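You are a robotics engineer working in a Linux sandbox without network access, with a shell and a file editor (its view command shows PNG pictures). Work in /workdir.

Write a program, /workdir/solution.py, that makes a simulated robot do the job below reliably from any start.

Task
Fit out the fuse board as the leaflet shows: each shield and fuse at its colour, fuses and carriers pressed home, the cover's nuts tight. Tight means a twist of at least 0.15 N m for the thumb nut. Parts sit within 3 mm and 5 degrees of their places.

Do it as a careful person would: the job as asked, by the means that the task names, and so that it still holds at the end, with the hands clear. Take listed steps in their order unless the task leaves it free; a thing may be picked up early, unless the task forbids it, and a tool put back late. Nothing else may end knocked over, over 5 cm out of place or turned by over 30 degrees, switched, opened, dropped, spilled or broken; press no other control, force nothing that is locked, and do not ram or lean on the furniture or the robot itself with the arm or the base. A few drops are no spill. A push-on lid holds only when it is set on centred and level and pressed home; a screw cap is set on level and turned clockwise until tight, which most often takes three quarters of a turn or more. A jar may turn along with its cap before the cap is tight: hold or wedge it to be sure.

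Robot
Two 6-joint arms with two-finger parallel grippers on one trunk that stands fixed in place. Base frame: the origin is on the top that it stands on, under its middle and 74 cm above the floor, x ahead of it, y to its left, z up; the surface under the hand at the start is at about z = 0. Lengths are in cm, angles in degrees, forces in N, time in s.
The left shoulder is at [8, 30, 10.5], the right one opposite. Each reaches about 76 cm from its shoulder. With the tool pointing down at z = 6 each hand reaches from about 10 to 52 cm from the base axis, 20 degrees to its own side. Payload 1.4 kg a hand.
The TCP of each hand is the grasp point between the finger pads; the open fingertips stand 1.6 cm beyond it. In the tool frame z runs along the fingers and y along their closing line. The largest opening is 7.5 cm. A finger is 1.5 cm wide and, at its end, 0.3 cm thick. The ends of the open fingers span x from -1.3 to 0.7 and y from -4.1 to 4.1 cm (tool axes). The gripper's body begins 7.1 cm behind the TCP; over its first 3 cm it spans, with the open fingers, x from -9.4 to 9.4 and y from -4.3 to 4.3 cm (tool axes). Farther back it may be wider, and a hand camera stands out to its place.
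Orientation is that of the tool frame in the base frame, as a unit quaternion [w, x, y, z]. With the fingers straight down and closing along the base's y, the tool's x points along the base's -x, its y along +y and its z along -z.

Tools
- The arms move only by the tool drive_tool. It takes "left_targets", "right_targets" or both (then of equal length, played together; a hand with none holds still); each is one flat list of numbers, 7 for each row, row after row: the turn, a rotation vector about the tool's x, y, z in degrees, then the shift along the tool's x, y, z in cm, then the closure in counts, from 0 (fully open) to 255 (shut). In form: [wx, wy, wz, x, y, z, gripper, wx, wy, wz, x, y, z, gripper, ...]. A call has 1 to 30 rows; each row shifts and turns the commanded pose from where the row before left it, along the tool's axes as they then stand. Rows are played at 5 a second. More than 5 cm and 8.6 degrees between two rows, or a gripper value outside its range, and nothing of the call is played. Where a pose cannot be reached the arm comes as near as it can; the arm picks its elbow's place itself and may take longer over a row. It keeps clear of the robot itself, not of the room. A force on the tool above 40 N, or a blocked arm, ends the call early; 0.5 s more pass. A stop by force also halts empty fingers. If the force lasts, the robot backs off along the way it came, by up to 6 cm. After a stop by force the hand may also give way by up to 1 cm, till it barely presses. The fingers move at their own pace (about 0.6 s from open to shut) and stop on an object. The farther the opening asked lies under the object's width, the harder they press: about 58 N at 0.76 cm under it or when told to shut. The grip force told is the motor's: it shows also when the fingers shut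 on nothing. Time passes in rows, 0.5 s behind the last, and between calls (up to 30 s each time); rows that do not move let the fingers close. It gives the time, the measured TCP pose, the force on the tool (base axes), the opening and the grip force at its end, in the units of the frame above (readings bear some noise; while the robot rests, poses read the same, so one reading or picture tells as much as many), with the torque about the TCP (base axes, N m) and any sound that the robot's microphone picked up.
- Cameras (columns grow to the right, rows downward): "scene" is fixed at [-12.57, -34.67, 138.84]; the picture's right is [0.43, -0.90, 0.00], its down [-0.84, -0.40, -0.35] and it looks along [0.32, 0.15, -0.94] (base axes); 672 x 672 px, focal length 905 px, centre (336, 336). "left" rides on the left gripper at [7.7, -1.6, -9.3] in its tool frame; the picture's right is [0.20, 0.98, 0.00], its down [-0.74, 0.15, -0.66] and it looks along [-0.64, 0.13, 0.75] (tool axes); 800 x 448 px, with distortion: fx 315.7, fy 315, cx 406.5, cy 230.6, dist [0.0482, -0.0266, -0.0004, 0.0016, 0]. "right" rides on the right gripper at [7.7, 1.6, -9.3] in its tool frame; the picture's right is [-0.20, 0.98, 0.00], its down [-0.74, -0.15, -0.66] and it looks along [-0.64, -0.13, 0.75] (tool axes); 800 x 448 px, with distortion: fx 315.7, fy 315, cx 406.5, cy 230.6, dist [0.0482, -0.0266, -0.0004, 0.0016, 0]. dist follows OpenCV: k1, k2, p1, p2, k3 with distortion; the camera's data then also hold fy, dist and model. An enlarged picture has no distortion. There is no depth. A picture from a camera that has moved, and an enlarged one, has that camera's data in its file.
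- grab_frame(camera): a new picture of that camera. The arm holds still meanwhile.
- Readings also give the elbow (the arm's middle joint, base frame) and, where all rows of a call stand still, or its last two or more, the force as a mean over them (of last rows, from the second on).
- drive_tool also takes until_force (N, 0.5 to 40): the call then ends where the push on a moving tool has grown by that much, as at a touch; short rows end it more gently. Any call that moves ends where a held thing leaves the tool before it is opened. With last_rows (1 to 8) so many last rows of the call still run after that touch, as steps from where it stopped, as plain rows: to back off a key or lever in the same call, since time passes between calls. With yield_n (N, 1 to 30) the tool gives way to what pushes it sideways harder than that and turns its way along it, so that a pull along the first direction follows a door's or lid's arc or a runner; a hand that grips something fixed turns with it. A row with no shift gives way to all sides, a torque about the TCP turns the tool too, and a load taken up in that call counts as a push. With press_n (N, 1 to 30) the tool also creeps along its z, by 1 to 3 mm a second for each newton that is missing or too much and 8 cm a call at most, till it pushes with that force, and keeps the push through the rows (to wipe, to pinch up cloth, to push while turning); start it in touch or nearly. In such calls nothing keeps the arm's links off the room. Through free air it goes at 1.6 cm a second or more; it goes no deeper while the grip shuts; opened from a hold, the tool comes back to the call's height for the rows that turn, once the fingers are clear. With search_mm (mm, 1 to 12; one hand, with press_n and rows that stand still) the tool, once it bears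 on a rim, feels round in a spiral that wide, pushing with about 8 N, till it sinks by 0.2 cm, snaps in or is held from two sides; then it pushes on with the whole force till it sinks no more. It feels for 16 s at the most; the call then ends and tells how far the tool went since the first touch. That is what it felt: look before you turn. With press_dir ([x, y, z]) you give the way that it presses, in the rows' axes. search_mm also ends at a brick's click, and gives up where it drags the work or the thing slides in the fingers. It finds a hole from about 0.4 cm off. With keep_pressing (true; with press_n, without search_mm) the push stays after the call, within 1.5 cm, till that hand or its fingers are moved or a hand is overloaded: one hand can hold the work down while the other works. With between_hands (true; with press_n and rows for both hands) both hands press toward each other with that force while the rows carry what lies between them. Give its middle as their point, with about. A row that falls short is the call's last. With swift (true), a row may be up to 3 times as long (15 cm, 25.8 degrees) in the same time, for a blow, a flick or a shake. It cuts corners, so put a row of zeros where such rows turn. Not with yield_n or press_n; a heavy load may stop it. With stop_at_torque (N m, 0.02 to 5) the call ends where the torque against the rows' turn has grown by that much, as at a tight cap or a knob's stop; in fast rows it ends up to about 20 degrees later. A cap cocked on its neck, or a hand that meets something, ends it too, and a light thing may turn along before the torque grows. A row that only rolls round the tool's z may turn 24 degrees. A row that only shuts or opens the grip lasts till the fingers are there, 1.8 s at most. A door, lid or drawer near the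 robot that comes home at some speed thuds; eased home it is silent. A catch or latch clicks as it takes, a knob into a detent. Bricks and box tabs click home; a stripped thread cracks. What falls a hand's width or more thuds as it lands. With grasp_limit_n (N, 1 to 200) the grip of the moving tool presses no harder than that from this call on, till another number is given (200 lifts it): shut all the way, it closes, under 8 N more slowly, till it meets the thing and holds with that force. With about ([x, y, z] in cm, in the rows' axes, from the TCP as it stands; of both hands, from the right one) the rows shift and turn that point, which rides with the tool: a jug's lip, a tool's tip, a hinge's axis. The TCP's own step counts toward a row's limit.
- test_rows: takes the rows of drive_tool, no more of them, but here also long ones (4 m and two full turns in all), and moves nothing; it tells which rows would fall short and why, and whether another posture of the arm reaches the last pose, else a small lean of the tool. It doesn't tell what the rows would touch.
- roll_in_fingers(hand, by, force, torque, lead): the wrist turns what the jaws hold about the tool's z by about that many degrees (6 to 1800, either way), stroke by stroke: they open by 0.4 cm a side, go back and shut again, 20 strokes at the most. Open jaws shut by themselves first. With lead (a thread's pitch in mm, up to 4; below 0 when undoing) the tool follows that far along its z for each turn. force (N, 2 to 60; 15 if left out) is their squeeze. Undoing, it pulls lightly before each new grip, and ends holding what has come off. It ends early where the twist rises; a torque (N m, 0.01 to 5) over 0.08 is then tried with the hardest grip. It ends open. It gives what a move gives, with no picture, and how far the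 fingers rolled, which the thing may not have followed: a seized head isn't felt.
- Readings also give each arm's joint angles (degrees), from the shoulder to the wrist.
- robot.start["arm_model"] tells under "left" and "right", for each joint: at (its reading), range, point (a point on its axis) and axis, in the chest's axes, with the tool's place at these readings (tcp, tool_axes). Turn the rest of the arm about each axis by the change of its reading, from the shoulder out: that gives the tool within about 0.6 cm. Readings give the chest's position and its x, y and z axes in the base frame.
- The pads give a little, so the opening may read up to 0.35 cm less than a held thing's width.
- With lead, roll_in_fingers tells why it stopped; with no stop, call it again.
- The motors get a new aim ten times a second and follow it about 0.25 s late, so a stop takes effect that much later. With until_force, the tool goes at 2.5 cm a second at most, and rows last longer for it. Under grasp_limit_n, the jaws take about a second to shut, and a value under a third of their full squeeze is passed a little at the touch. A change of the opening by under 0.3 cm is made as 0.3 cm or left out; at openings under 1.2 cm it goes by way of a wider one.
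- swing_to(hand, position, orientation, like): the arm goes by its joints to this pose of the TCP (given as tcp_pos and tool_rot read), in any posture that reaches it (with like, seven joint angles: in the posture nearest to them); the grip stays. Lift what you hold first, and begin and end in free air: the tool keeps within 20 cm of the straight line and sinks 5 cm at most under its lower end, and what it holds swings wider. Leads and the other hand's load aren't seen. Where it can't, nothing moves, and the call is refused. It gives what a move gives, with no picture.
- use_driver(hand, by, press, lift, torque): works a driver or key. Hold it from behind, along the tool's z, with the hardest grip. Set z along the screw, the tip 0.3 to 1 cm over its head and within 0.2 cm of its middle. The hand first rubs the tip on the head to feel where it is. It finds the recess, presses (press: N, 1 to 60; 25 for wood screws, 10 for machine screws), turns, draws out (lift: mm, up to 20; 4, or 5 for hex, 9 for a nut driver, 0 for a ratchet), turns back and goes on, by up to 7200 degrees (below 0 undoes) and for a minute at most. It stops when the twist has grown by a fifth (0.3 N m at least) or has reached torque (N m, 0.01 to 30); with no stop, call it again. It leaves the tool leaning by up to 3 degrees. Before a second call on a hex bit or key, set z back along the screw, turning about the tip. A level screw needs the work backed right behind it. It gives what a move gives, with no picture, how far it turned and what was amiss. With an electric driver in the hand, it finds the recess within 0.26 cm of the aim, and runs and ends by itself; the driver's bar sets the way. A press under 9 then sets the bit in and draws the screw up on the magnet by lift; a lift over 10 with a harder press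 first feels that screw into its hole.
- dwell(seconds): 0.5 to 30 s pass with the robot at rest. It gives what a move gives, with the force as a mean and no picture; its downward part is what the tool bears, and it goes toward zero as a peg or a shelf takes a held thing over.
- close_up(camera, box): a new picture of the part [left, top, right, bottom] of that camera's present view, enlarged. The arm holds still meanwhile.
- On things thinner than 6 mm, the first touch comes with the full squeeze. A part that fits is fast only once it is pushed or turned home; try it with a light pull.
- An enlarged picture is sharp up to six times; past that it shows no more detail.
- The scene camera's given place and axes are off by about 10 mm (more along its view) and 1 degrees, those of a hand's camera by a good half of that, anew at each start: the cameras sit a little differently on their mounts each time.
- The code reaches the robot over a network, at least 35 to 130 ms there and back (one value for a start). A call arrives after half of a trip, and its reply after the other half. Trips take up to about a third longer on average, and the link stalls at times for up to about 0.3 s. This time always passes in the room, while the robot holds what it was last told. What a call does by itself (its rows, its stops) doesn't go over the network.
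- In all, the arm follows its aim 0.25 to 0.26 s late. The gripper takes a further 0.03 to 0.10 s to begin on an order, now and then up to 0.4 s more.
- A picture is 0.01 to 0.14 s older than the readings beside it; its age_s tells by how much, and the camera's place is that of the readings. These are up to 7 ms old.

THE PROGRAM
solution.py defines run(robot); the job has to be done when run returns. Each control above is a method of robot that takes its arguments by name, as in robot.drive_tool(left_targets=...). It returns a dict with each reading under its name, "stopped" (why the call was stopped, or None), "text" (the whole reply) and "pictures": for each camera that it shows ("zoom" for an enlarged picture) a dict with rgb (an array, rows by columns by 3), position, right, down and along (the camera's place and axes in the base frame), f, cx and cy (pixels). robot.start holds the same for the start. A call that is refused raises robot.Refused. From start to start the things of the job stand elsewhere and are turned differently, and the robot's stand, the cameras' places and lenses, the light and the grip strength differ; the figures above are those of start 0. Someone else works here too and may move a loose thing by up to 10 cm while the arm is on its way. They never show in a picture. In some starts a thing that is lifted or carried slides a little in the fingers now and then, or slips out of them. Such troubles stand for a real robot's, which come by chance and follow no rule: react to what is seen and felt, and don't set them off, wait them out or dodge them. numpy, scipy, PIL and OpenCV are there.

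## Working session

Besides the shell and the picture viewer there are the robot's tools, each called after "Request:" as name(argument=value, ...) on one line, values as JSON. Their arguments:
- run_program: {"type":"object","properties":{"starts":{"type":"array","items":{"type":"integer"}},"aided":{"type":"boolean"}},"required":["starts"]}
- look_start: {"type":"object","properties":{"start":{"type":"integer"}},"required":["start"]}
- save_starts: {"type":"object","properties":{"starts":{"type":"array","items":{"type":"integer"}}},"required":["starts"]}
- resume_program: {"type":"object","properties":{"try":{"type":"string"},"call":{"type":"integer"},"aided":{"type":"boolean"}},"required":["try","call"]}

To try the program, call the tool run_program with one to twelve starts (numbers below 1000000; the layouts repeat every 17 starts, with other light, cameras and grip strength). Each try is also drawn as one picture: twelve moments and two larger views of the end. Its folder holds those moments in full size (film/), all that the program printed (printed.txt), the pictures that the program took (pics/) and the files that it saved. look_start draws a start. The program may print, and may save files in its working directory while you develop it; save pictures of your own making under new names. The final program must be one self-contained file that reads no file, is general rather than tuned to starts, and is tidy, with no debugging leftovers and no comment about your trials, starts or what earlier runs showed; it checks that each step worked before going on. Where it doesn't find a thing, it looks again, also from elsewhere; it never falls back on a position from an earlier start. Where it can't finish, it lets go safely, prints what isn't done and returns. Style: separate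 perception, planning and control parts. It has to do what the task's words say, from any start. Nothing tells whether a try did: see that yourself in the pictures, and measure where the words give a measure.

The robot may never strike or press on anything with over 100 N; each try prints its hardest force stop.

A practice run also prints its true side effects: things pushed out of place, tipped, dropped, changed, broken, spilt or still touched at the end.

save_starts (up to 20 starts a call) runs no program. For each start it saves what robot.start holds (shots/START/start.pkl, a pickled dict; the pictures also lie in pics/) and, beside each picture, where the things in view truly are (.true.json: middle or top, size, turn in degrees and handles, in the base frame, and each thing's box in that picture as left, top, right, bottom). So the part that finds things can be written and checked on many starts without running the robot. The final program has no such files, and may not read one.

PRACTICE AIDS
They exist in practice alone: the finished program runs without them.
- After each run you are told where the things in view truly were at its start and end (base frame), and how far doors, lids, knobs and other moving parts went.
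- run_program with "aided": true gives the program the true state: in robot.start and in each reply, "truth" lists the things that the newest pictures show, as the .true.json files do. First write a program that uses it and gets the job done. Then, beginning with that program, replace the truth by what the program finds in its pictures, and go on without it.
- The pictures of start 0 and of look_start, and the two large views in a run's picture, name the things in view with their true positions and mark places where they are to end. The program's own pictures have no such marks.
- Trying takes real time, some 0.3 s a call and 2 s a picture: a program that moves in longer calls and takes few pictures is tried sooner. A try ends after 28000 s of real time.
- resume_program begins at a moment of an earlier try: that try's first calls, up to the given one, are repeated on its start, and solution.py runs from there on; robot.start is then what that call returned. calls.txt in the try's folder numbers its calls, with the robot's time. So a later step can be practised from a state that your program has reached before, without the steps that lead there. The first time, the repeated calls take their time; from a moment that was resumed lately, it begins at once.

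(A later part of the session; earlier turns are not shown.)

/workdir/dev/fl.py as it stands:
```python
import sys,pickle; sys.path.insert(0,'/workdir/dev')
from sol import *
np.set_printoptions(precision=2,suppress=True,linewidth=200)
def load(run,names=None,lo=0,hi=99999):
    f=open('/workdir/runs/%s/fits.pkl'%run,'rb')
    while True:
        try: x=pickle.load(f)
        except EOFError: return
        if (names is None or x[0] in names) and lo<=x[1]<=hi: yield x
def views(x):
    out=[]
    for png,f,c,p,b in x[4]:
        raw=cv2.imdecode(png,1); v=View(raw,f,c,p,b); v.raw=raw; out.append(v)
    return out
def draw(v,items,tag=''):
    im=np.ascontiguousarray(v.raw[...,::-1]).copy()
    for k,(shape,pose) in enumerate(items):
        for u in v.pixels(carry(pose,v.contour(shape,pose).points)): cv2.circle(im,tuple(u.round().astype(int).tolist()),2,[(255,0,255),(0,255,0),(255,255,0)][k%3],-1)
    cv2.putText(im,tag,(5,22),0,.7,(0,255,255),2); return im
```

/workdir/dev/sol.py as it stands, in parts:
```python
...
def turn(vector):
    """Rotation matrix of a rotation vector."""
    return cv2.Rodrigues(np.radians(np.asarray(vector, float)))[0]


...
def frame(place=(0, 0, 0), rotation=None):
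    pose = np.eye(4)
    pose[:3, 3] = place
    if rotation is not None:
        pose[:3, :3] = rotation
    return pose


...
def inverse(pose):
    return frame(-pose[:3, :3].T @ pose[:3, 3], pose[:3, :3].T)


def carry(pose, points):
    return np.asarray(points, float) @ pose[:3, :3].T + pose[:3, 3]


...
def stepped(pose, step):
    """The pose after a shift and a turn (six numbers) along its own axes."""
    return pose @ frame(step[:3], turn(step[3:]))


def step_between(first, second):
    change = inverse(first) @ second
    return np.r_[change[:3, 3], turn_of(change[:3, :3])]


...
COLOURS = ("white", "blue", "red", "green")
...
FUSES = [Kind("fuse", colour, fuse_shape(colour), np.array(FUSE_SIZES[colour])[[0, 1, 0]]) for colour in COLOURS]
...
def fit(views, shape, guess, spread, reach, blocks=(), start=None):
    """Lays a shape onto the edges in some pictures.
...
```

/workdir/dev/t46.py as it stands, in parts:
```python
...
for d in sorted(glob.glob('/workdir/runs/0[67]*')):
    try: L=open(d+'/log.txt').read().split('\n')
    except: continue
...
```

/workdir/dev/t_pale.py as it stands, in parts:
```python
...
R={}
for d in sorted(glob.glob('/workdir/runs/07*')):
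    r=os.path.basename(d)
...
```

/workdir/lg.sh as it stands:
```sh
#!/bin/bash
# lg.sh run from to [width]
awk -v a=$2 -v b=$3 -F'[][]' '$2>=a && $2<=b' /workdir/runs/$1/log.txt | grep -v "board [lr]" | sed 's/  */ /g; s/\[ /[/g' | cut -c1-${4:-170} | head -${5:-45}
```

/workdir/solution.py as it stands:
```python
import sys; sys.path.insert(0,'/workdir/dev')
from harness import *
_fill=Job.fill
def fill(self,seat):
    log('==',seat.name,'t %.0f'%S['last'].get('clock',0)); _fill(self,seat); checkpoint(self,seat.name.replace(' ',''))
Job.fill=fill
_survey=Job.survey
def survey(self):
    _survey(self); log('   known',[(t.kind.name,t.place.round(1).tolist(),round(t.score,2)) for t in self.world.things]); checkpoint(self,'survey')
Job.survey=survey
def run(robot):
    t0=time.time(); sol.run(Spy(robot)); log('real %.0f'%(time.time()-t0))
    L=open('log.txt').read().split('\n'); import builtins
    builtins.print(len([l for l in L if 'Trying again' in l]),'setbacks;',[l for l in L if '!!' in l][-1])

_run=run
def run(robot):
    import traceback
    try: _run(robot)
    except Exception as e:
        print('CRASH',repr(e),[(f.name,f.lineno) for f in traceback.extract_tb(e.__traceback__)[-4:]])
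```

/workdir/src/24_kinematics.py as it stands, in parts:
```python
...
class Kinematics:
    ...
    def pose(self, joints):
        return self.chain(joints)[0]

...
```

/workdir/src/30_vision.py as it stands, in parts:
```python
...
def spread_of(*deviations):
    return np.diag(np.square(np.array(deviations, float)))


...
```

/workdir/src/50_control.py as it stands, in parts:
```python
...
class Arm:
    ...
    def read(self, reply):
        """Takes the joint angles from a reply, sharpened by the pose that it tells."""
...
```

View /workdir/v/a.png

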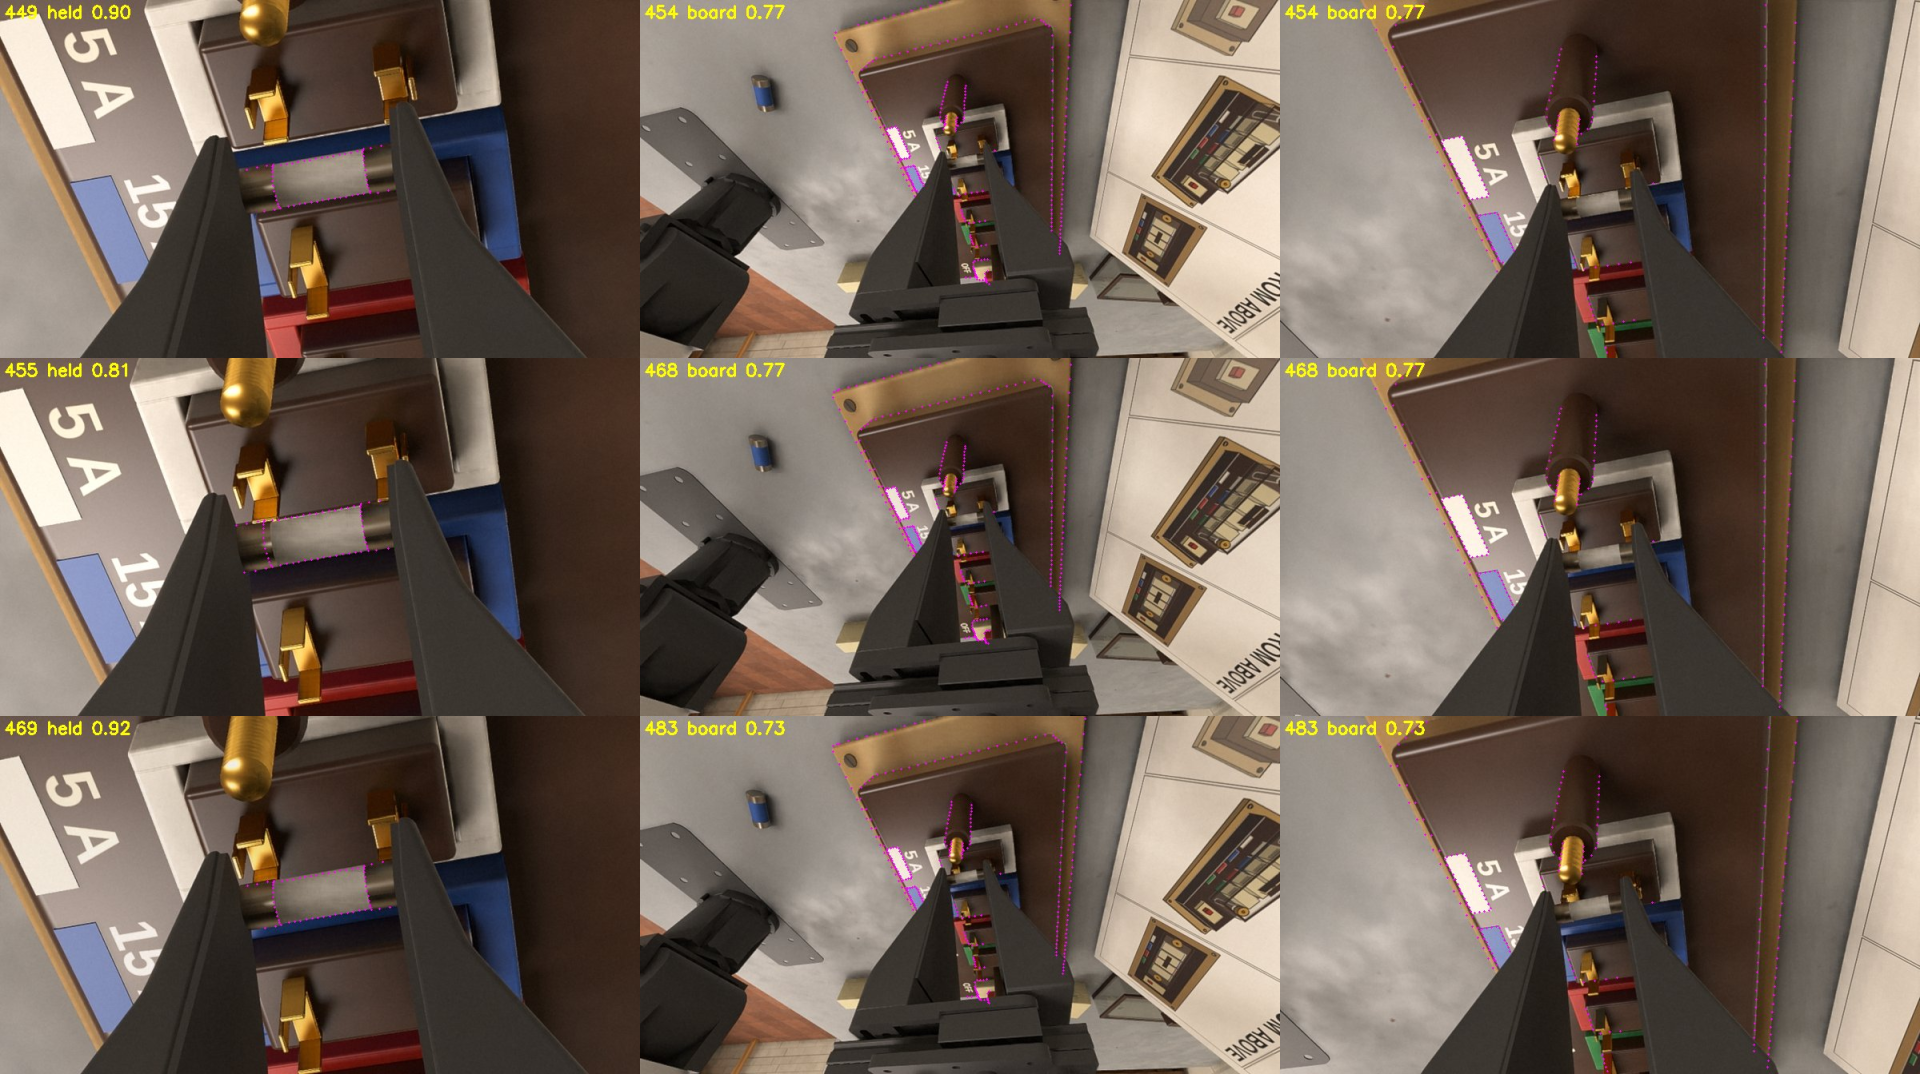

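```bash
cd /workdir && cat > dev/t47.py <<'E'
import sys,re,glob,ast,os,time; sys.path.insert(0,'/workdir/dev')
from fl import *
out=[]
part=int(sys.argv[1])
for k,d in enumerate(sorted(glob.glob('/workdir/runs/07*'))):
    if k%2!=part or not os.path.exists(d+'/fits.pkl'): continue
    L={}
    for l in open(d+'/log.txt'):
        m=re.match(r'\[(\d+)\] >> seated (\w+) fuse \[([^\]]*)\] (.*)',l)
        if m: L[int(m[1])]=(m[2],np.array(m[3].split(),float),ast.literal_eval(m[4]))
    for x in load(os.path.basename(d),['seated']):
        if x[1] not in L or 'fuse' not in str(x[3]): continue
        c,off,t=L[x[1]]; kind=FUSES[COLOURS.index(c)]; view=views(x)[0]
        home=x[5].pose@inverse(frame(off[:3],turn(off[3:])))
        sight=np.abs(carry(inverse(home),view.eye)[:2])
        spread=spread_of(*np.where(sight==sight.max(),0.005,0.3),0.3,8,0.02,4)
        t0=time.time()
        steps=[(0,y,z,tilt,0,0) for y in(0,-.3,.3) for z,tilt in((0,0),(.35,0),(.7,0),(.35,-12),(.35,12),(.35,-24),(.35,24))]
        fs=[fit([view],kind.shape,stepped(home,s),spread,.15) for s in steps]
        out.append((d[-12:],x[1],c,off,x[5].score,t,x[8],[(f.score,step_between(home,f.pose)) for f in fs],time.time()-t0))
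pickle.dump(out,open('/workdir/v/t47_%d.pkl'%part,'wb'))
E
(python3 dev/t47.py 0 & python3 dev/t47.py 1; wait); cat > dev/t48.py <<'E'
import pickle,numpy as np
np.set_printoptions(precision=2,suppress=True,linewidth=200)
R=sum((pickle.load(open('/workdir/v/t47_%d.pkl'%k,'rb')) for k in(0,1)),[])
print(len(R),'time',np.mean([r[-1] for r in R]))
for d,n,c,off,sc,t,w,fs,_ in R:
    s,o=max(fs,key=lambda f:f[0])
    if abs(o[1]-off[1])>.08 or abs(o[2]-off[2])>.08 or abs(o[3]-off[3])>4: print(d,n,c,'%.2f'%sc,off[1:],'-> %.2f'%s,o[1:],t and (t[0][0],t[0][3]))
E
python3 dev/t48.py
```

```text
273 time 0.11326821383102473
071_start140 443 white 0.75 [-0.02  0.    1.76  0.   -0.93] -> 0.77 [ 0.03  0.51  1.57 -0.   -0.63] ([32.5, -4.9, 6.5], [6.1, 6.8])
074_start150 609 blue 0.72 [ 0.14  0.61  3.14 -0.    0.49] -> 0.81 [ 0.21  0.62  8.45  0.36 -3.41] ([32.7, 21.7, 7.3], [6.7, 7.8])
074_start152 484 white 0.79 [ 0.    0.44 -7.21 -0.28 -2.78] -> 0.92 [-0.31  0.46  4.48  0.    5.46] ([32.2, -24.9, 6.9], [6.4, 7.4])
074_start152 499 white 0.53 [  0.08   0.47 -14.82  -0.04  -0.35] -> 0.95 [ -0.35   0.15 -26.16  -0.45  -2.1 ] ([32.2, -24.9, 6.6], [5.8, 7.4])
074_start152 504 white 0.58 [  0.09   0.03 -13.92   0.06   0.52] -> 0.92 [ -0.34   0.15 -24.09  -0.15  -1.46] ([32.2, -24.9, 6.6], [5.8, 7.4])
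070_start131 338 white 0.64 [ 0.07  0.52  0.97  0.   -0.67] -> 0.93 [-0.2   0.5  -5.54  0.   -4.6 ] ([32.3, 5.1, 7.0], [6.6, 7.3])
070_start135 452 white 0.64 [-0.01  0.4  -5.42 -0.01 -0.31] -> 0.79 [-0.18  0.42 -5.63 -0.04 -0.36] ([32.4, -24.9, 6.8], [6.4, 7.3])
070_start135 465 white 0.76 [ -0.12   0.26 -11.13  -0.    -0.14] -> 0.83 [ -0.18   0.27 -18.98  -1.02  -4.81] ([32.4, -24.9, 6.7], [6.1, 7.3])
070_start135 470 white 0.75 [-0.05  0.23 -3.85 -0.    3.31] -> 0.92 [ -0.16   0.25 -15.55  -0.24  -2.27] ([32.4, -24.9, 6.7], [6.1, 7.3])
070_start135 475 white 0.78 [-0.02  0.25 13.08 -0.85  8.2 ] -> 0.87 [ -0.16   0.28 -17.62  -0.48  -2.27] ([32.4, -24.9, 6.7], [6.1, 7.3])
070_start135 488 white 0.70 [-0.04  0.32  9.7  -0.27  2.54] -> 0.73 [ -0.13   0.25 -11.69  -0.01  -0.52] ([32.4, -24.9, 6.7], [6.1, 7.3])
070_start135 493 white 0.77 [-0.07  0.24 -5.56 -0.    2.45] -> 0.91 [ -0.16   0.26 -15.66  -0.45  -2.12] ([32.4, -24.9, 6.7], [6.1, 7.3])
070_start135 498 white 0.77 [-0.02  0.24 12.33 -0.79  7.58] -> 0.85 [ -0.16   0.27 -17.91  -0.51  -2.38] ([32.4, -24.9, 6.7], [6.1, 7.3])
070_start135 511 white 0.69 [-0.04  0.42  7.52 -0.    4.93] -> 0.78 [-0.09  0.22  3.01 -0.    3.94] ([32.4, -24.9, 6.7], [6.1, 7.3])
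070_start135 516 white 0.77 [-0.07  0.24 -5.82 -0.    2.33] -> 0.92 [ -0.16   0.26 -15.64  -0.5   -2.33] ([32.4, -24.9, 6.7], [6.1, 7.3])
071_start141 652 white 0.77 [0.02 0.52 0.88 0.   0.22] -> 0.92 [-0.23  0.51 -6.78 -0.    5.33] ([32.3, -24.9, 7.0], [6.5, 7.4])
```

```bash
cd /workdir && cat res.sh build.py dev/e_res.py dev/e_full.py 2>/dev/null | head -120; sed -n 11,48p runs/074_start152/log.txt | cut -c1-200
```

```text
#!/bin/bash
# res.sh run:cp:count[:latecall] ...
python3 - "$@" <<'Q'
import sys,json
L=[a.split(':') for a in sys.argv[1:]]; out=[]
for r,c,n,*late in L:
    e=['/workdir/runs/%s/cp_%s.pkl'%(r,c),int(n)]
    if late: e+=[int(late[0]),[float(l.split()[1]) for l in open('/workdir/runs/%s/calls.txt'%r) if l.split()[0]==late[0]][0]]
    out.append(e); print(r,[l.strip() for l in open('/workdir/runs/%s/log.txt'%r) if l.strip().endswith('checkpoint '+c)],e[2:])
json.dump(out,open('/workdir/dev/res.json','w'))
Q
python3 build.py ${E:-e_res}
import glob,sys
parts=sorted(glob.glob('/workdir/src/*.py'))
text='\n'.join(open(p).read().rstrip('\n')+'\n' for p in parts)
open('/workdir/dev/sol.py','w').write(text)
if len(sys.argv)>1:
    if sys.argv[1]=='final': open('/workdir/solution.py','w').write(text)
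    else: open('/workdir/solution.py','w').write("import sys; sys.path.insert(0,'/workdir/dev')\n"+open(f'/workdir/dev/{sys.argv[1]}.py').read()+'''
_run=run
def run(robot):
    import traceback
    try: _run(robot)
    except Exception as e:
        print('CRASH',repr(e),[(f.name,f.lineno) for f in traceback.extract_tb(e.__traceback__)[-4:]])
''')
from e_full import *
import e_full
import json
def resume(robot):
    todo=json.load(open('/workdir/dev/res.json'))
    for path,count,*late in todo:
        job,calls,start,kinds=pickle.load(open(path,'rb'))
        if late and norm(np.array(start['pictures']['scene']['position'])-robot.start['pictures']['scene']['position'] if 'scene' in robot.start['pictures'] else 0)<1e-3 and abs(robot.start['clock']-late[1])<1.5: break
        if not late and all(norm(np.array(robot.start[a.side+'_joint angles'])[JOINTS]-a.joints)<0.5 for a in job.arms): break
    else: raise Exception('no checkpoint')
    job=restore(path,robot)
    todo=[s for s in seats() if s.name not in job.world.filled][:count]
    if late:
        S['calls']=late[0]
        for a in job.arms: a.read(robot.start); a.aim=a.joints; a.push=np.zeros(6); a.closure=255*(1-a.opening/7.5); a.get_in_step()
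    return job,todo
def run(robot):
    if robot.start['clock']<1: return e_full.run(robot)
    job,todo=resume(robot)
    if os.path.exists('/workdir/dev/hook.py'): exec(open('/workdir/dev/hook.py').read())
    try:
        for seat in todo: job.fill(seat)
    except Setback as e: log('!! Stopped',e)
    job.stand_clear()
    L=open('log.txt').read().split('\n'); import builtins
    builtins.print([l[:90] for l in L if '!!' in l][-8:])
from harness import *
_fill=Job.fill
def fill(self,seat):
    log('==',seat.name,'t %.0f'%S['last'].get('clock',0)); _fill(self,seat); checkpoint(self,seat.name.replace(' ',''))
Job.fill=fill
_survey=Job.survey
def survey(self):
    _survey(self); log('   known',[(t.kind.name,t.place.round(1).tolist(),round(t.score,2)) for t in self.world.things]); checkpoint(self,'survey')
Job.survey=survey
def run(robot):
    t0=time.time(); sol.run(Spy(robot)); log('real %.0f'%(time.time()-t0))
    L=open('log.txt').read().split('\n'); import builtins
    builtins.print(len([l for l in L if 'Trying again' in l]),'setbacks;',[l for l in L if '!!' in l][-1])
[56] == white shield t 74
[56]    choose white shield [50.48  2.3   0.5 ] left cost 6.7 open 6.9 skew 0 lean 40 direct
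[61]    observe 4.4s 
[62]    thing l 0.96 [50.34  2.08  0.08] slope 0.6 yaw 84.2 white shield -> [50.46  2.1   0.5 ] 0 84 0.96
[65]    thing l 0.92 [50.49  2.11  0.56] slope 0.1 yaw 84.2 white shield -> [50.49  2.11  0.52] 0 84 0.92
[68]    thing l 0.90 [50.36  2.04  0.43] slope 0.2 yaw 84.1 white shield -> [50.4   2.04  0.47] 0 84 0.90
[71]    thing l 0.88 [50.41  2.03  0.52] slope 0.1 yaw 84.1 white shield -> [50.42  2.04  0.51] 0 84 0.88
[74]    thing l 0.93 [50.44  2.02  0.51] slope 0.1 yaw 84.2 white shield -> [50.44  2.02  0.51] 0 84 0.93
[80]    shut  z 1.92 F [-0.59  0.23  0.05] w 5.22
[82]    held l 0.77 [50.63  2.06  2.99] slope 0.7 yaw 83.8 grip [  1.12  -0.     1.29  61.4    0.   168.97] w 5.22
[91]    board l 0.81 [ 30.61 -30.54   0.35] slope 0.6 yaw -91.2 off [-0.02  0.02  0.16 -0.45  0.06 -0.02] B [ 30.69 -30.36 -91.29]
[92]    held l 0.92 [ 30.84 -25.09   9.12] slope 2.0 yaw 89.5 grip [   1.16   -0.01    1.29  -63.9    -0.92 -167.88] w 5.22
[97]    board l 0.76 [ 30.7  -30.45   0.22] slope 0.2 yaw -91.2 off [ 0.02  0.    0.1  -0.18  0.01  0.04] B [ 30.69 -30.35 -91.31]
[98]    held l 0.76 [ 30.71 -25.05   7.83] slope 1.8 yaw 87.8 grip [  1.12  -0.     1.29  61.52  -0.14 168.82] w 5.22
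[102]    board l 0.82 [ 30.74 -30.39   0.08] slope 0.1 yaw -91.2 off [ 0.02  0.03  0.05 -0.08  0.09  0.04] B [ 30.69 -30.38 -91.31]
[103]    held l 0.83 [ 30.83 -25.28   8.59] slope 0.1 yaw 88.9 grip [  1.13  -0.01   1.28  61.55   0.33 169.09] w 5.22
[121]    lower 0.57 z 6.51 F [ 0.8 -2.2  0.7] w 5.22
[125]    board l 0.82 [ 30.68 -30.32   0.07] slope 0.4 yaw -91.4 off [-0.03 -0.    0.06 -0.32  0.12 -0.06] B [ 30.69 -30.4  -91.34]
[126]    held l 0.80 [ 31.03 -25.4    8.05] slope 0.6 yaw 88.6 grip [  1.13  -0.     1.29  61.59  -0.18 168.92] w 5.22
[131]    board l 0.80 [ 30.72 -30.39   0.09] slope 0.3 yaw -91.4 off [-0.01  0.02  0.06 -0.3   0.05 -0.07] B [ 30.69 -30.42 -91.38]
[132]    held l 0.87 [ 30.74 -25.07   8.79] slope 0.5 yaw 88.8 grip [   1.13   -0.      1.29  -61.56   -0.23 -169.12] w 5.22
[133] !! Trying again: the left arm didn't get where it was sent
[135]    held l 0.87 [ 31.08 -25.6    8.77] slope 0.2 yaw 88.7 grip [  1.13  -0.01   1.28  61.69   0.23 168.99] w 5.22
[139]    board l 0.74 [ 30.79 -30.48   0.16] slope 0.2 yaw -91.2 off [ 0.04  0.04  0.09 -0.1   0.2   0.08] B [ 30.7  -30.46 -91.39]
[140]    held l 0.83 [ 30.79 -25.28   8.69] slope 0.6 yaw 88.0 grip [  1.14  -0.     1.29  61.54  -0.11 168.87] w 5.22
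[148]    lower 4.41 z 10.40 F [-1.6  1.5 -0.6] w 5.22
[152]    board l 0.76 [ 30.68 -30.46   0.  ] slope 0.2 yaw -91.5 off [ 0.   -0.01  0.01 -0.16  0.05 -0.08] B [ 30.7  -30.47 -91.41]
[153]    held l 0.86 [ 30.8  -25.26   7.78] slope 0.5 yaw 88.8 grip [  1.13  -0.     1.28  61.85  -0.12 168.89] w 5.22
[158]    board l 0.83 [ 30.69 -30.49  -0.03] slope 0.1 yaw -91.4 off [ 0.02 -0.   -0.02  0.04  0.06  0.  ] B [ 30.7  -30.47 -91.4 ]
[159]    held l 0.90 [ 30.79 -25.4    8.79] slope 0.4 yaw 88.3 grip [  1.12  -0.     1.28  61.51   0.19 168.93] w 5.22
[164]    board l 0.48 [ 30.67 -30.47   0.11] slope 0.1 yaw -91.5 off [ 0.   -0.03  0.11 -0.03  0.09 -0.08] B [ 30.7  -30.47 -91.4 ]
[164] !! Trying again: the board doesn't show where it should
[165]    held l 0.86 [ 30.75 -25.2    8.09] slope 0.8 yaw 89.1 grip [   1.13   -0.01    1.28  -61.66   -0.08 -169.  ] w 5.22
[176]    observe 0.8s 
[177]    held l 0.94 [17.89  6.47  7.18] slope 10.0 yaw 39.5 grip [  1.12  -0.01   1.29  61.52  -0.   168.94] w 5.22
[183]    lower 0.70 z 2.11 F [0.3 1.1 6.2] w 5.22
[190]    choose white shield [17.93  6.42  0.5 ] right cost 0.1 open 6.9 skew 0 lean 0 direct
[195]    observe 2.1s 
```

```bash
cd /workdir && cat src/40_planning.py
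```

```text
# ======================================================================================
# Planning
# ======================================================================================

# A place on the board: the thing's pose when it is home, and how far above that it is lined up.
Seat = namedtuple("Seat", "name kind home entry")
# The tool's pose in the thing's frame, the width between the pads, and how far askew the fingers come at it.
Grip = namedtuple("Grip", "pose width skew cost")
# An arm takes a thing with a grip and opening, and sets it down at a pose.
Move = namedtuple("Move", "arm grip opening goal cost")

TUCKED = np.array([0, -7.6, 89.4, 78.1, 90, 0])
PARKED = np.array([-80, -1.5, 97.5, 79, 90, 0])
TRAVEL_HEIGHT = 6.5
TRAVEL_ROOM = 1.8
LOOK_HEIGHT = 6.5
READY = 2.2
DIRECT_LIMIT = 9.0
FITTING_LEAN = {"shield": 45, "fuse": 10, "carrier": 25, "cover": 45, "nut": 0}
# Degrees of lean and cm toward the arm's foot, for each cm upward, with which a hand may back off from a pose.
RETREATS = ((0, 0), (0, 0.4), (1, 0), (1, 0.4), (2, 0), (2, 0.4), (1, 0.9), (2, 0.9), (3, 0.9), (2, 1.5))
NEVER = math.inf


def swung(angle):
    """The parked posture, swung about the arm's foot; 0 is straight ahead and more is inward."""
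    return np.r_[angle, PARKED[1:]]


def tucked(posture):
    """The posture with the hand high and near, at the same bearing and roll."""
    return np.r_[posture[0], TUCKED[1:5], posture[5]]


def lookout(arm, azimuth, radius, yaw):
    """A posture high over the table from which the hand's camera looks outward, turned by yaw."""
    place = arm.kin.foot + turn(Z * azimuth) @ X * radius + Z * 17
    return arm.kin.solve(frame(place, tool_turn(azimuth + yaw, -6)))


def seats():
    """The places on the board, in the order in which the leaflet fills them."""
    shields, fuses, carriers = [], [], []
    for slot, (shield, fuse) in enumerate(zip(SHIELDS, FUSES)):
        x = slot_x(slot)
        shields.append(Seat(shield.name, shield, frame((x, 0, BOARD_TOP + shield.height)), 3.8))
        fuses.append(Seat(fuse.name, fuse, frame((x, 0, CLIP_FLOOR + fuse.height)), mouth(fuse) + 1.0))
        carriers.append(Seat(fuse.colour + " carrier", CARRIER, frame((x, 0, CARRIER_LEVEL)), 3.3))
    studs = (("left", -STUD_X), ("right", STUD_X))
    nuts = [Seat(side + " nut", NUT, frame((x, 0, NUT_LEVEL)), 1.9) for side, x in studs]
    return shields + fuses + carriers + [Seat("cover", COVER, frame((0, 0, COVER_LEVEL)), 5.4)] + nuts


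def holds(kind):
    """Ways to take a thing: yaw of the closing line, width, the fingertips' level, and whether it suits the board."""
    across, along, height = kind.half
    if kind is NUT:
        return [(yaw, 2 * across, -0.5, True) for yaw in range(0, 180, 20)]
    if kind is COVER:
        return [(0, 1.1, 1.2, False), (90, 4.93, 1.2, True)]
    if kind.family == "fuse":
        over_tabs = [(0, 2 * along, 0.25, False)] if height > 0.5 else []
        return [(0, 2 * along, -0.05, True), (90, 2 * across, max(0.02 - height, -0.35), False)] + over_tabs
    level = 0.1 if kind is CARRIER else -0.35
    return [(0, 2 * along, level, True), (90, 2 * across, level, False)]


def grip_pose(kind, rotation, level):
    """The tool's pose in a thing's frame at which the fingertips reach down to a level."""
    if kind.family == "fuse" and by_the_ends(rotation):    # its axis lies between the pads, toward their lower corners
        return frame(-rotation @ (np.clip(-rotation[2, 0], -0.4, 0.4), 0, FINGERTIP + level), rotation)
    lowest = (grid((-0.65, 0.71), [0], [FINGERTIP]) @ rotation.T)[:, 2].min()
    contact = 0 if kind.family == "fuse" else min(level + 0.6, (level + kind.half[2]) / 2)
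    return frame(Z * contact + rotation[:, 2] * (level - lowest - contact) / rotation[2, 2], rotation)


@lru_cache(None)
def grips(kind, fitting):
    """Grips to fit a thing with, or merely to fetch it."""
    found, fuse = [], kind.family == "fuse"
    for yaw, width, level, suits in (hold for hold in holds(kind) if hold[3] or not fitting):
        waist = fuse and yaw == 90
        steepest = FITTING_LEAN[kind.family] if fitting else 85 if waist else 45
        rolls = (0, -12, 12, -24, 24) if waist else [0]
        skews = [0] if fitting or kind is NUT else (0, -10, 10, -20, 20)
        for flip, pitch, roll in itertools.product((0, 180), range(-steepest, steepest + 1, 5), rolls):
            pose = grip_pose(kind, tool_turn(yaw + flip, 0, roll) @ turn(Y * pitch), level)
            cost = 0.08 * abs(roll) + 0.5 * (not suits)
            found += [Grip(pose, width, skew, cost + 0.07 * abs(skew)) for skew in skews]
            if fuse and suits and not fitting and pitch == 0:    # with the fingers' front edges, beside something
                found.append(Grip(stepped(pose, (-0.55, 0, 0.1, 0, 0, 0)), width, 0, 1.0))
            if yaw == 90 and not suits and roll == 0 and abs(pitch) < 30:    # toward one end, beside something
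                found += [Grip(shifted(pose, way * 0.5 * kind.half[1]), width, 0, 2.0) for way in (-Y, Y)]
    return found


def toppled_grips(thing):
    """Grips that lean so far over a toppled thing that the hand can turn it back by a quarter, or merely move it."""
    kind, rotation, found = thing.kind, thing.pose[:3, :3], []
    closings = {yaw: (turn(Z * yaw) @ Y, width) for yaw, width, _, _ in holds(kind)}
    for closing, width in [*closings.values(), (Z, 2 * kind.height)]:
        if abs(rotation[2] @ closing) < 0.1:
            for flip, pitch in itertools.product((-90, 90), range(-45, 46, 5)):
                tool = rotation.T @ tool_turn(bearing(rotation @ closing) + flip, pitch)
                gain = slope(thing.pose) - (180 - slope(tool))
                place = Z * (0.2 if kind is NUT else 0) + tool[:, 2] * (0.45 - FINGERTIP)
                found.append(Grip(frame(place, tool), width, 0, 0.2 * (45 - gain) if gain > 29 else DIRECT_LIMIT))
    return found


def stances(thing, grip):
    """Poses on the table in which a held thing may be let go, the most nearly upright first."""
    if thing.toppled:
        axis, still = unit(np.cross(Z, grip[:3, 2])), 90 * round(slope(thing.pose) / 90) - 90
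        rotations = [turn(axis * (still + angle)) for angle in (0, 5, 10, 15, 20, 25)] + [thing.pose[:3, :3]]
    else:
        tilt = Rotation.align_vectors(-Z, grip[:3, 2])[0].as_rotvec(degrees=True)
        rotations = [turn(tilt * share) for share in (0, 0.25, 0.5, 0.75, 1)]
    return [frame(Z * thing.kind.rise(rotation), rotation) for rotation in rotations]


def lean_cost(pose, most=50):
    lean = 180 - slope(pose)
    return 0.02 * lean + 0.0008 * lean ** 2 if lean < min(most, 50) else NEVER


def taking_pose(pose, grip):
    return stepped(pose, (0, 0, 0, 0, 0, grip.skew)) @ grip.pose


def nut_grip(place, yaw):
    """The tool's pose that has a nut at a place deep between the fingertips."""
    rotation = tool_turn(yaw)
    return frame(place + rotation @ (0.15, 0, 0.45 - FINGERTIP), rotation)


def by_the_ends(grip):
    return abs(grip[1, 1]) > 0.7


def squared(kind, hold):
    """A thing's pose in the tool frame, once the flat pads have turned it square to them."""
    rotation = hold[:3, :3]
    if kind is NUT:
        axis = rotation[:, 2]
        square = unit(axis * (1, 0, 1))
    else:
        axis = rotation[:, np.abs(rotation[1]).argmax()]
        square = Y * np.sign(axis[1])
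    return frame(hold[:3, 3], Rotation.align_vectors(square, axis)[0].as_matrix() @ rotation)


def levelled(kind, grip):
    """The tool's pose in a thing's frame; a round fuse's frame is rolled so that the tool stands over it."""
    if kind.family != "fuse":
        return grip
    if by_the_ends(grip):
        roll = math.degrees(math.atan2(grip[0, 2], -grip[2, 2]))
    else:
        roll = math.degrees(math.atan(grip[2, 1] / grip[0, 1]))
    return frame(rotation=turn(Y * roll)) @ grip


def turnings(kind, pose):
    """The poses in which a thing looks the same as in the given one."""
    return [stepped(pose, (0, 0, 0, 0, 0, yaw)) for yaw in range(0, 360, 10 if kind is NUT else 180)]


@lru_cache(None)
def skin(kind):
    """Points on a thing's outside."""
    points = grid(*(np.linspace(-half, half, 2 + int(half / 0.5)) for half in kind.half))
    return points[(np.abs(points) > kind.half - 1e-6).any(1)]


class Planner:
    """Chooses arms, grips, places to set things down and ways through the air."""

    def __init__(self, world, arms):
        self.world, self.arms = world, arms
        self.avoided = []

    def hard_bodies(self):
        stands = [body for arm in self.arms for body in (arm.kin.plate(inset=1.5), arm.kin.column())]
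        return self.world.fixtures() + POLE + stands

    def soft_bodies(self, but=None):
        """The foot plates and the loose things but one; the rest in detail if that one lies or leans on it."""
        bodies = [arm.kin.plate() for arm in self.arms]
        for thing in self.world.known():
            if thing.kind is REST and but is not None and clearance(but.place[None], thing.bodies()) < 2:
                bodies += REST.shape.bodies(thing.pose)
                for place in carry(thing.pose, CRADLES):
                    inside = but.kind.family == "fuse" and norm((place - but.place)[:2]) < 0.6
                    pose = but.pose if inside else frame(place, thing.pose[:3, :3])
                    bodies += [solid.at(pose) for solid in cradle(*but.kind.half[:2] if inside else (0.68, 1.4))]
            elif thing is not but:
                bodies += thing.bodies()
        return bodies

    @staticmethod
    def reach_cost(arm, *poses):
        cost, joints = 0, None
        for pose in poses:
            joints = arm.kin.solve(pose, joints)
            margin = arm.kin.margin(joints)
            if margin < 4:
                return NEVER
            cost = max(cost, 0.012 * max(0, 16 - margin) ** 2)
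        return cost

    @staticmethod
    def room_cost(arm, pose, openings, hard, soft):
        """How awkward it is for the hand to come down to a pose, and to be there at some openings."""
        fingers = carry(pose, np.vstack([finger_points(round(opening, 1)) for opening in openings]))
        body, fingers = carry(pose, arm.body), np.vstack([fingers, fingers[::3] + Z * 0.8, fingers[1::3] + Z * 1.8])
        room = min(body[:, 2].min() - 0.6, clearance(body, hard + soft) - 0.4, clearance(fingers, hard))
        if room < 0.15:
            return NEVER
        gap = clearance(fingers, soft, 1.0)
        return 2 * max(0, 1.2 - room) + 8 * max(0, 0.5 - gap) + 20 * max(0, -gap)

    def robot_near(self, points, distance):
        return [body for body in POLE + [arm.kin.column() for arm in self.arms]
                if clearance(points, [body], distance + 1) < distance]

    def avoid(self, arm, pose, angle):
        """Rules out the tool's poses that are within an angle of one that didn't work."""
        self.avoided.append((arm, pose, angle))

    def permitted(self, arm, pose):
        """Whether the hand may come down to a pose, with some room to spare, for all that the robot is near."""
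        if any(arm is other and close(pose, failed, 0.12 * angle, angle) for other, failed, angle in self.avoided):
            return False
        above, near = self.backed_off(arm, pose, LOOK_HEIGHT), self.robot_near(carry(pose, arm.points()), 8)
        if above is None or not near:
            return above is not None
        if not all(other.parked for other in self.arms if other is not arm):
            return False
        closer = [shifted(pose, unit((body.middle - pose[:3, 3]) * (1, 1, 0)) * 0.5 - Z * 0.3) for body in near]
        path = [above] + [arm.kin.solve(each) for each in [raised(pose, READY)] + closer]
        if all(posture is not None for posture in path) and arm.may_go(path):
            return True
        self.avoid(arm, pose, 7)
        return False

    def takes(self, arm, thing, grip, hard, soft):
        """The cost of taking a thing with a grip, and the opening to come at it with."""
        pose = taking_pose(thing.pose, grip)
        cost = self.reach_cost(arm, pose, raised(pose, READY))
        if cost == NEVER:
            return NEVER, WIDEST
        needed = grip.width / math.cos(math.radians(grip.skew)) + 0.03 * abs(grip.skew)
        options = [(min(needed + play, WIDEST), extra) for play, extra in ((1.6, 0), (1.0, 0.4), (0.6, 1.2))]
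        return min((cost + extra + self.room_cost(arm, pose, (opening, grip.width), hard, soft + hard), opening)
                   for opening, extra in options)

    def seating(self, arm, seat, grip, width, hard):
        """The cost of bringing a thing home that is held with the tool at grip, and its pose there."""
        options = []
        if seat.kind.family in ("shield", "fuse", "carrier") and not by_the_ends(grip):
            return NEVER, None
        for home in turnings(seat.kind, self.world.board @ seat.home):
            pose = home @ levelled(seat.kind, grip)
            strokes = [stepped(pose, (0, 0, 0, 0, 0, yaw)) for yaw in (-25, 25) if seat.kind is NUT]
            cost = lean_cost(pose, FITTING_LEAN[seat.kind.family] + 12)
            cost += self.reach_cost(arm, pose, raised(pose, seat.entry + 0.3), *strokes)
            if cost < NEVER and seat.kind.family not in ("fuse", "nut"):
                cost += 0.3 * self.room_cost(arm, raised(pose, 0.8), [width + 0.6], hard, [])
            options.append((cost, home))
        return min(options, key=lambda option: option[0])

    def moves(self, thing, seat, limit):
        """Moves that take a thing straight to a seat or, without one, merely take it; the cheapest first."""
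        hard, soft, waiting = self.hard_bodies(), self.soft_bodies(thing), []
        choice = toppled_grips(thing) if thing.toppled else grips(thing.kind, bool(seat))
        ranked = [(grip.cost + lean_cost(thing.pose @ grip.pose), grip) for grip in choice]
        for least, grip in sorted((pair for pair in ranked if pair[0] < limit), key=lambda pair: pair[0]):
            while waiting and waiting[0].cost <= least:
                yield waiting.pop(0)
            for arm in (arm for arm in self.arms if norm(thing.place - arm.kin.foot) < 70):
                cost, opening = self.takes(arm, thing, grip, hard, soft)
                wanted = seat and least + cost < limit
                onward, home = self.seating(arm, seat, grip.pose, grip.width, hard) if wanted else (0, None)
                move = Move(arm, grip, opening, home, least + cost + onward)
                if move.cost < limit:
                    bisect.insort(waiting, move, key=lambda each: each.cost)
        yield from waiting

    def choose(self, things, seat):
        """The thing to take next, and how: straight to its seat if that can be done, else to lay it elsewhere."""
        for goal, limit in ([(seat, DIRECT_LIMIT)] if seat else []) + [(None, 30)]:
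            best = None
            for thing in (thing for thing in things if goal is None or thing.ready):
                doubt = 12 * max(0, 0.8 - thing.score)
                for move in self.moves(thing, goal, limit - doubt):
                    if self.permitted(move.arm, taking_pose(thing.pose, move.grip)):
                        best, limit = (thing, move), move.cost + doubt
                        break
            if best:
                return best
        self.avoided.clear()
        for thing in things:
            thing.score = min(thing.score, 0.2)
        raise Setback("no hand can take the %s" % things[0].kind.name)

    def still_good(self, thing, move):
        """Whether a move is about as good as it was, now that more is known."""
        cost = self.takes(move.arm, thing, move.grip, self.hard_bodies(), self.soft_bodies(thing))[0]
        pose = taking_pose(thing.pose, move.grip)
        return cost + lean_cost(pose) < min(move.cost, 4) + 1 and self.permitted(move.arm, pose)

    def free_spots(self, thing):
        """Bare places on the table, the roomiest and handiest first."""
        bodies = self.hard_bodies() + self.soft_bodies()
        span = [other.place[1] for other in self.world.things if other.score > 0] + [-30, 30]
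        spots = grid(np.arange(12, 47, 2.0), np.arange(min(span), max(span), 2.0), [0.4])
        room = np.min([body.depths(spots) for body in bodies], axis=0) - thing.kind.half[:2].max()
        robot = np.min([body.depths(spots) for body in self.robot_near(spots, 99)], axis=0)
        costs = 0.25 * np.maximum(0, 4 - room) ** 2 + 0.08 * np.maximum(0, 14 - robot) ** 2
        return spots[room > 0.8], costs[room > 0.8]

    def setting_down(self, arm, seat):
        """The best pose in which to lay the held thing on the table, as nearly upright as the hand can set it."""
        grip = levelled(arm.held.kind, inverse(arm.hold))
        for stance in stances(arm.held, grip):
            if lean_cost(stance @ grip) < NEVER and carry(stance @ grip, arm.body)[:, 2].min() > 1.3:
                pose = self.laying(arm, stance, grip, seat)
                if pose is not None:
                    return pose
        self.avoided.clear()
        raise Setback("there is no place to lay the %s" % arm.held.kind.name)

    def laying(self, arm, stance, grip, seat):
        """The pose, if any, at the bare place from which the held thing can best be taken on to its seat."""
        thing = arm.held
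        spots, costs = self.free_spots(thing)
        placer = min(self.arms, key=lambda each: norm(carry(self.world.board, seat.home[:3, 3]) - each.kin.foot))
        for each in (arm, placer):
            costs = costs + 0.012 * (np.linalg.norm(spots - each.kin.foot, axis=1) - 28) ** 2
        hard, soft, chosen = self.hard_bodies(), self.soft_bodies(thing), []
        least, best, any_pose = NEVER, None, None
        for spot, spot_cost in sorted(zip(spots, costs), key=lambda pair: pair[1]):
            if spot_cost > least - 1.5 or len(chosen) > (30 if best is None else 5):
                break
            if all(norm(spot - other) > 3.5 for other in chosen):
                chosen.append(spot)
                options = []
                for yaw in range(0, 360, 20):
                    pose = upright((*spot[:2], 0), yaw) @ stance
                    cost = spot_cost + self.reach_cost(arm, pose @ grip, raised(pose @ grip, 3))
                    if cost < least:
                        options.append((cost + self.room_cost(arm, pose @ grip, [arm.opening + 0.8], hard, soft), pose))
                for cost, pose in sorted(options, key=lambda option: option[0]):
                    if cost < least and self.permitted(arm, pose @ grip):
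                        any_pose = pose if any_pose is None else any_pose
                        laid = thing.moved_to(settled(thing.kind, pose))
                        limit = min(DIRECT_LIMIT, least - cost)
                        onward = next(self.moves(laid, seat if laid.ready else None, limit), None)
                        if onward:
                            least, best = cost + onward.cost, pose
        return any_pose if best is None else best

    def pressing(self, arm, top, yaw):
        """The tool's pose with the shut fingertips on a point, turned and leaning as far as studs and reach make it."""
        aside = np.cross(Z, unit((arm.kin.foot - top) * (1, 1, 0)))
        for lean in (0, 7, 14, 21):
            rotations = [turn(aside * lean) @ tool_turn(yaw + angle) for angle in (0, 15, -15, 30, -30)]
            poses = [frame(top + rotation @ Z * -FINGERTIP, rotation) for rotation in rotations]
            poses = [pose for pose in poses if self.reach_cost(arm, pose, raised(pose, 1.5)) < NEVER]
            if poses:
                upper, fixtures = finger_points(0.0)[finger_points(0.0)[:, 2] < 0], self.world.fixtures()
                return max(poses, key=lambda pose: clearance(carry(raised(pose, -0.5), upper), fixtures, 0.55))
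        raise Setback("the %s arm can't press there" % arm.side)

    @staticmethod
    def stroke(arm, nut):
        """The tool's poses at both ends of the longest handy clockwise turn of a nut from where the hand is."""
        yaw, room = bearing(arm.tool[:3, 1]) - 90, []
        for way in (1, -1):
            margins = (arm.kin.margin(arm.kin.solve(nut_grip(nut, yaw + way * angle))) for angle in range(5, 125, 5))
            room.append(5 * len(list(itertools.takewhile(lambda margin: margin > 4, margins))))
        back = min(room[0], max(60, 120 - room[1]))
        return nut_grip(nut, yaw + back), nut_grip(nut, yaw - min(room[1], 120 - back))

    @staticmethod
    def backed_off(arm, pose, distance):
        """The posture that is a distance above a pose, and farther in or out where the arm needs that."""
        inward = (arm.kin.foot - pose[:3, 3]) * (1, 1, 0)
        pose = shifted(pose, -unit(inward) * distance * 0.3 * (norm(inward) < 18))
        inward = unit(inward)
        for lean, back in RETREATS:
            rotation = turn(np.cross(Z, inward) * lean * distance) @ pose[:3, :3]
            posture = arm.kin.solve(frame(pose[:3, 3] + (Z + inward * back) * distance, rotation))
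            if arm.kin.margin(posture) > 4:
                return posture
        return None

    def ways_out(self, arm, posture):
        """Ever longer lists of postures that lead from a posture up into free air."""
        ways, pose = [[posture]], arm.kin.pose(posture)
        for distance in (2.5, 6, 11):
            higher = self.backed_off(arm, pose, distance)
            if higher is not None:
                ways.append(ways[-1] + [higher])
        return ways + [ways[-1] + [tucked(posture)]]

    def route(self, arm, goal):
        """Postures that lead to a goal; if there is no other way, the hand first backs out as it came."""
        for lead in self.ways_out(arm, arm.posture)[:-1][:3]:
            onward = self.clear_way(arm, lead[-1], goal)
            if onward:
                return lead[1:] + onward
        raise Setback("no clear way for the %s arm" % arm.side)

    def clear_way(self, arm, start, goal):
        """Postures, if any, that lead to a goal, well clear of everything except where they begin and end."""
        points, bodies = arm.points(), self.hard_bodies() + self.soft_bodies()
        bodies += [body for other in self.arms if other is not arm for body in other.bodies()]

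        def measure(posture):
            pose = arm.kin.pose(posture)
            placed = carry(pose, points)
            return pose[:3, 3], placed[:, 2].min(), clearance(placed, bodies)

        ends = [measure(start), measure(goal)]

        @lru_cache(None)
        def shortfall(first, second):
            worst = 0
            for posture in np.linspace(first, second, 2 + int(np.abs(np.subtract(first, second)).max() / 2.5)):
                place, height, room = measure(posture)
                away = [(norm(place - end), end_height, end_room) for end, end_height, end_room in ends]
                worst = max(worst, min([TRAVEL_HEIGHT] + [low - 0.3 + 0.45 * way for way, low, _ in away]) - height,
                            min([TRAVEL_ROOM] + [tight - 0.35 + 0.12 * way for way, _, tight in away]) - room)
                if worst > 0.8:
                    break
            return worst

        paths = [out + back[::-1] for out in self.ways_out(arm, start) for back in self.ways_out(arm, goal)]
        for allowed in (0, 0.2, 0.4, 0.8):
            for path in sorted(paths, key=len):
                if all(shortfall(tuple(first), tuple(second)) <= allowed for first, second in zip(path, path[1:])):
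                    return path[1:]
        return None
```

```bash
cd /workdir && cat > dev/t49.py <<'E'
import re,glob,collections
R=collections.defaultdict(list)
for d in sorted(glob.glob('/workdir/runs/0[67]*')):
    try: L=open(d+'/log.txt').read().split('\n')
    except: continue
    cur=None
    for l in L:
        m=re.search(r'choose (?:\w+ )?(shield|fuse|carrier|cover|nut) .* cost ([\d.]+) .*lean (\d+) (direct|relay)',l)
        if m: cur=[m[1],int(m[3]),m[4],0,0,d[-12:]+l.split()[0],float(m[2])]
        if cur and 'lower' in l: cur[4]+=1
        if cur and '!!' in l and 'left the hand' not in l: cur[3]+=1
        if cur and ('checkpoint' in l or '!!' in l) and cur[2]=='direct':
            R[cur[0],cur[1]//10*10].append(cur); cur=None
for k in sorted(R): print(k,len(R[k]),'setbacks',sum(r[3] for r in R[k]),'lowers %.1f'%(sum(r[4] for r in R[k])/len(R[k])),[r[5] for r in R[k] if r[3]][:6] if k[1]>=20 else '')
E
python3 dev/t49.py; sed -n '/1290\]/,/1340\]/p' runs/074_start150/log.txt | cut -c1-150 | head -5;  ./lg.sh 074_start150 1190 1345 130 70 | grep -v "board\|held"
```

```text
('carrier', 0) 133 setbacks 22 lowers 1.8 
('carrier', 10) 50 setbacks 12 lowers 3.8 
('carrier', 20) 14 setbacks 3 lowers 1.6 ['067_start112[792]', '067_start117[888]', '068_start112[831]']
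('cover', 0) 1 setbacks 0 lowers 1.0 
('cover', 10) 27 setbacks 5 lowers 1.4 
('cover', 20) 10 setbacks 1 lowers 0.9 ['070_start128[1045]']
('cover', 30) 5 setbacks 0 lowers 4.8 []
('cover', 40) 4 setbacks 1 lowers 1.0 ['070_start128[989]']
('fuse', 0) 178 setbacks 24 lowers 1.9 
('fuse', 10) 28 setbacks 11 lowers 1.6 
('nut', 0) 89 setbacks 13 lowers 1.8 
('shield', 0) 130 setbacks 12 lowers 1.2 
('shield', 10) 59 setbacks 8 lowers 1.5 
('shield', 20) 28 setbacks 5 lowers 1.0 ['069_start125[241]', '069_start126[192]', '070_start133[149]', '071_start137[56]', '071_start140[201]']
('shield', 40) 5 setbacks 3 lowers 0.8 ['071_start136[103]', '074_start152[56]', '074_start153[56]']
[1193] lower 2.21 z 10.59 F [0.7 -0.3 6. ] w 4.58
[1200] lower 2.19 z 10.57 F [1.2 -1.5 7.3] w 4.58
[1208] lower 2.10 z 10.48 F [0.5 -2.3 7.9] w 4.58
[1215] lower 2.12 z 10.49 F [-0.3 -1.3 6.1] w 4.58
[1221] lower 2.21 z 10.59 F [1.6 -1.6 7.8] w 4.58
[1228] lower 2.21 z 10.59 F [3.1 -3.2 6.9] w 4.58
[1249] lower 2.22 z 10.60 F [2. -2.1 7.1] w 4.58
[1257] lower 2.12 z 10.50 F [-0.5 -1.8 7.1] w 4.58
[1264] lower 2.07 z 10.45 F [2.4 -0.9 3.7] w 4.58
[1270] lower 2.21 z 10.59 F [1.5 -3.5 7.8] w 4.58
[1277] lower 2.11 z 10.49 F [0.8 -2.5 6.3] w 4.58
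[1293] lower 2.21 z 10.59 F [2.6 -1.4 2.8] w 4.58
[1300] lower 2.22 z 10.60 F [1.4 -1. 5.8] w 4.58
[1307] lower 2.23 z 10.61 F [1.5 -1.8 7.6] w 4.58
[1315] lower 2.21 z 10.59 F [0.5 -1.3 6.3] w 4.58
[1322] lower 2.22 z 10.61 F [1.7 -0.4 5.4] w 4.58
[1329] lower 2.23 z 10.61 F [1.7 -1.3 6.5] w 4.58
[1331] !! Trying again: the carrier won't go on
```

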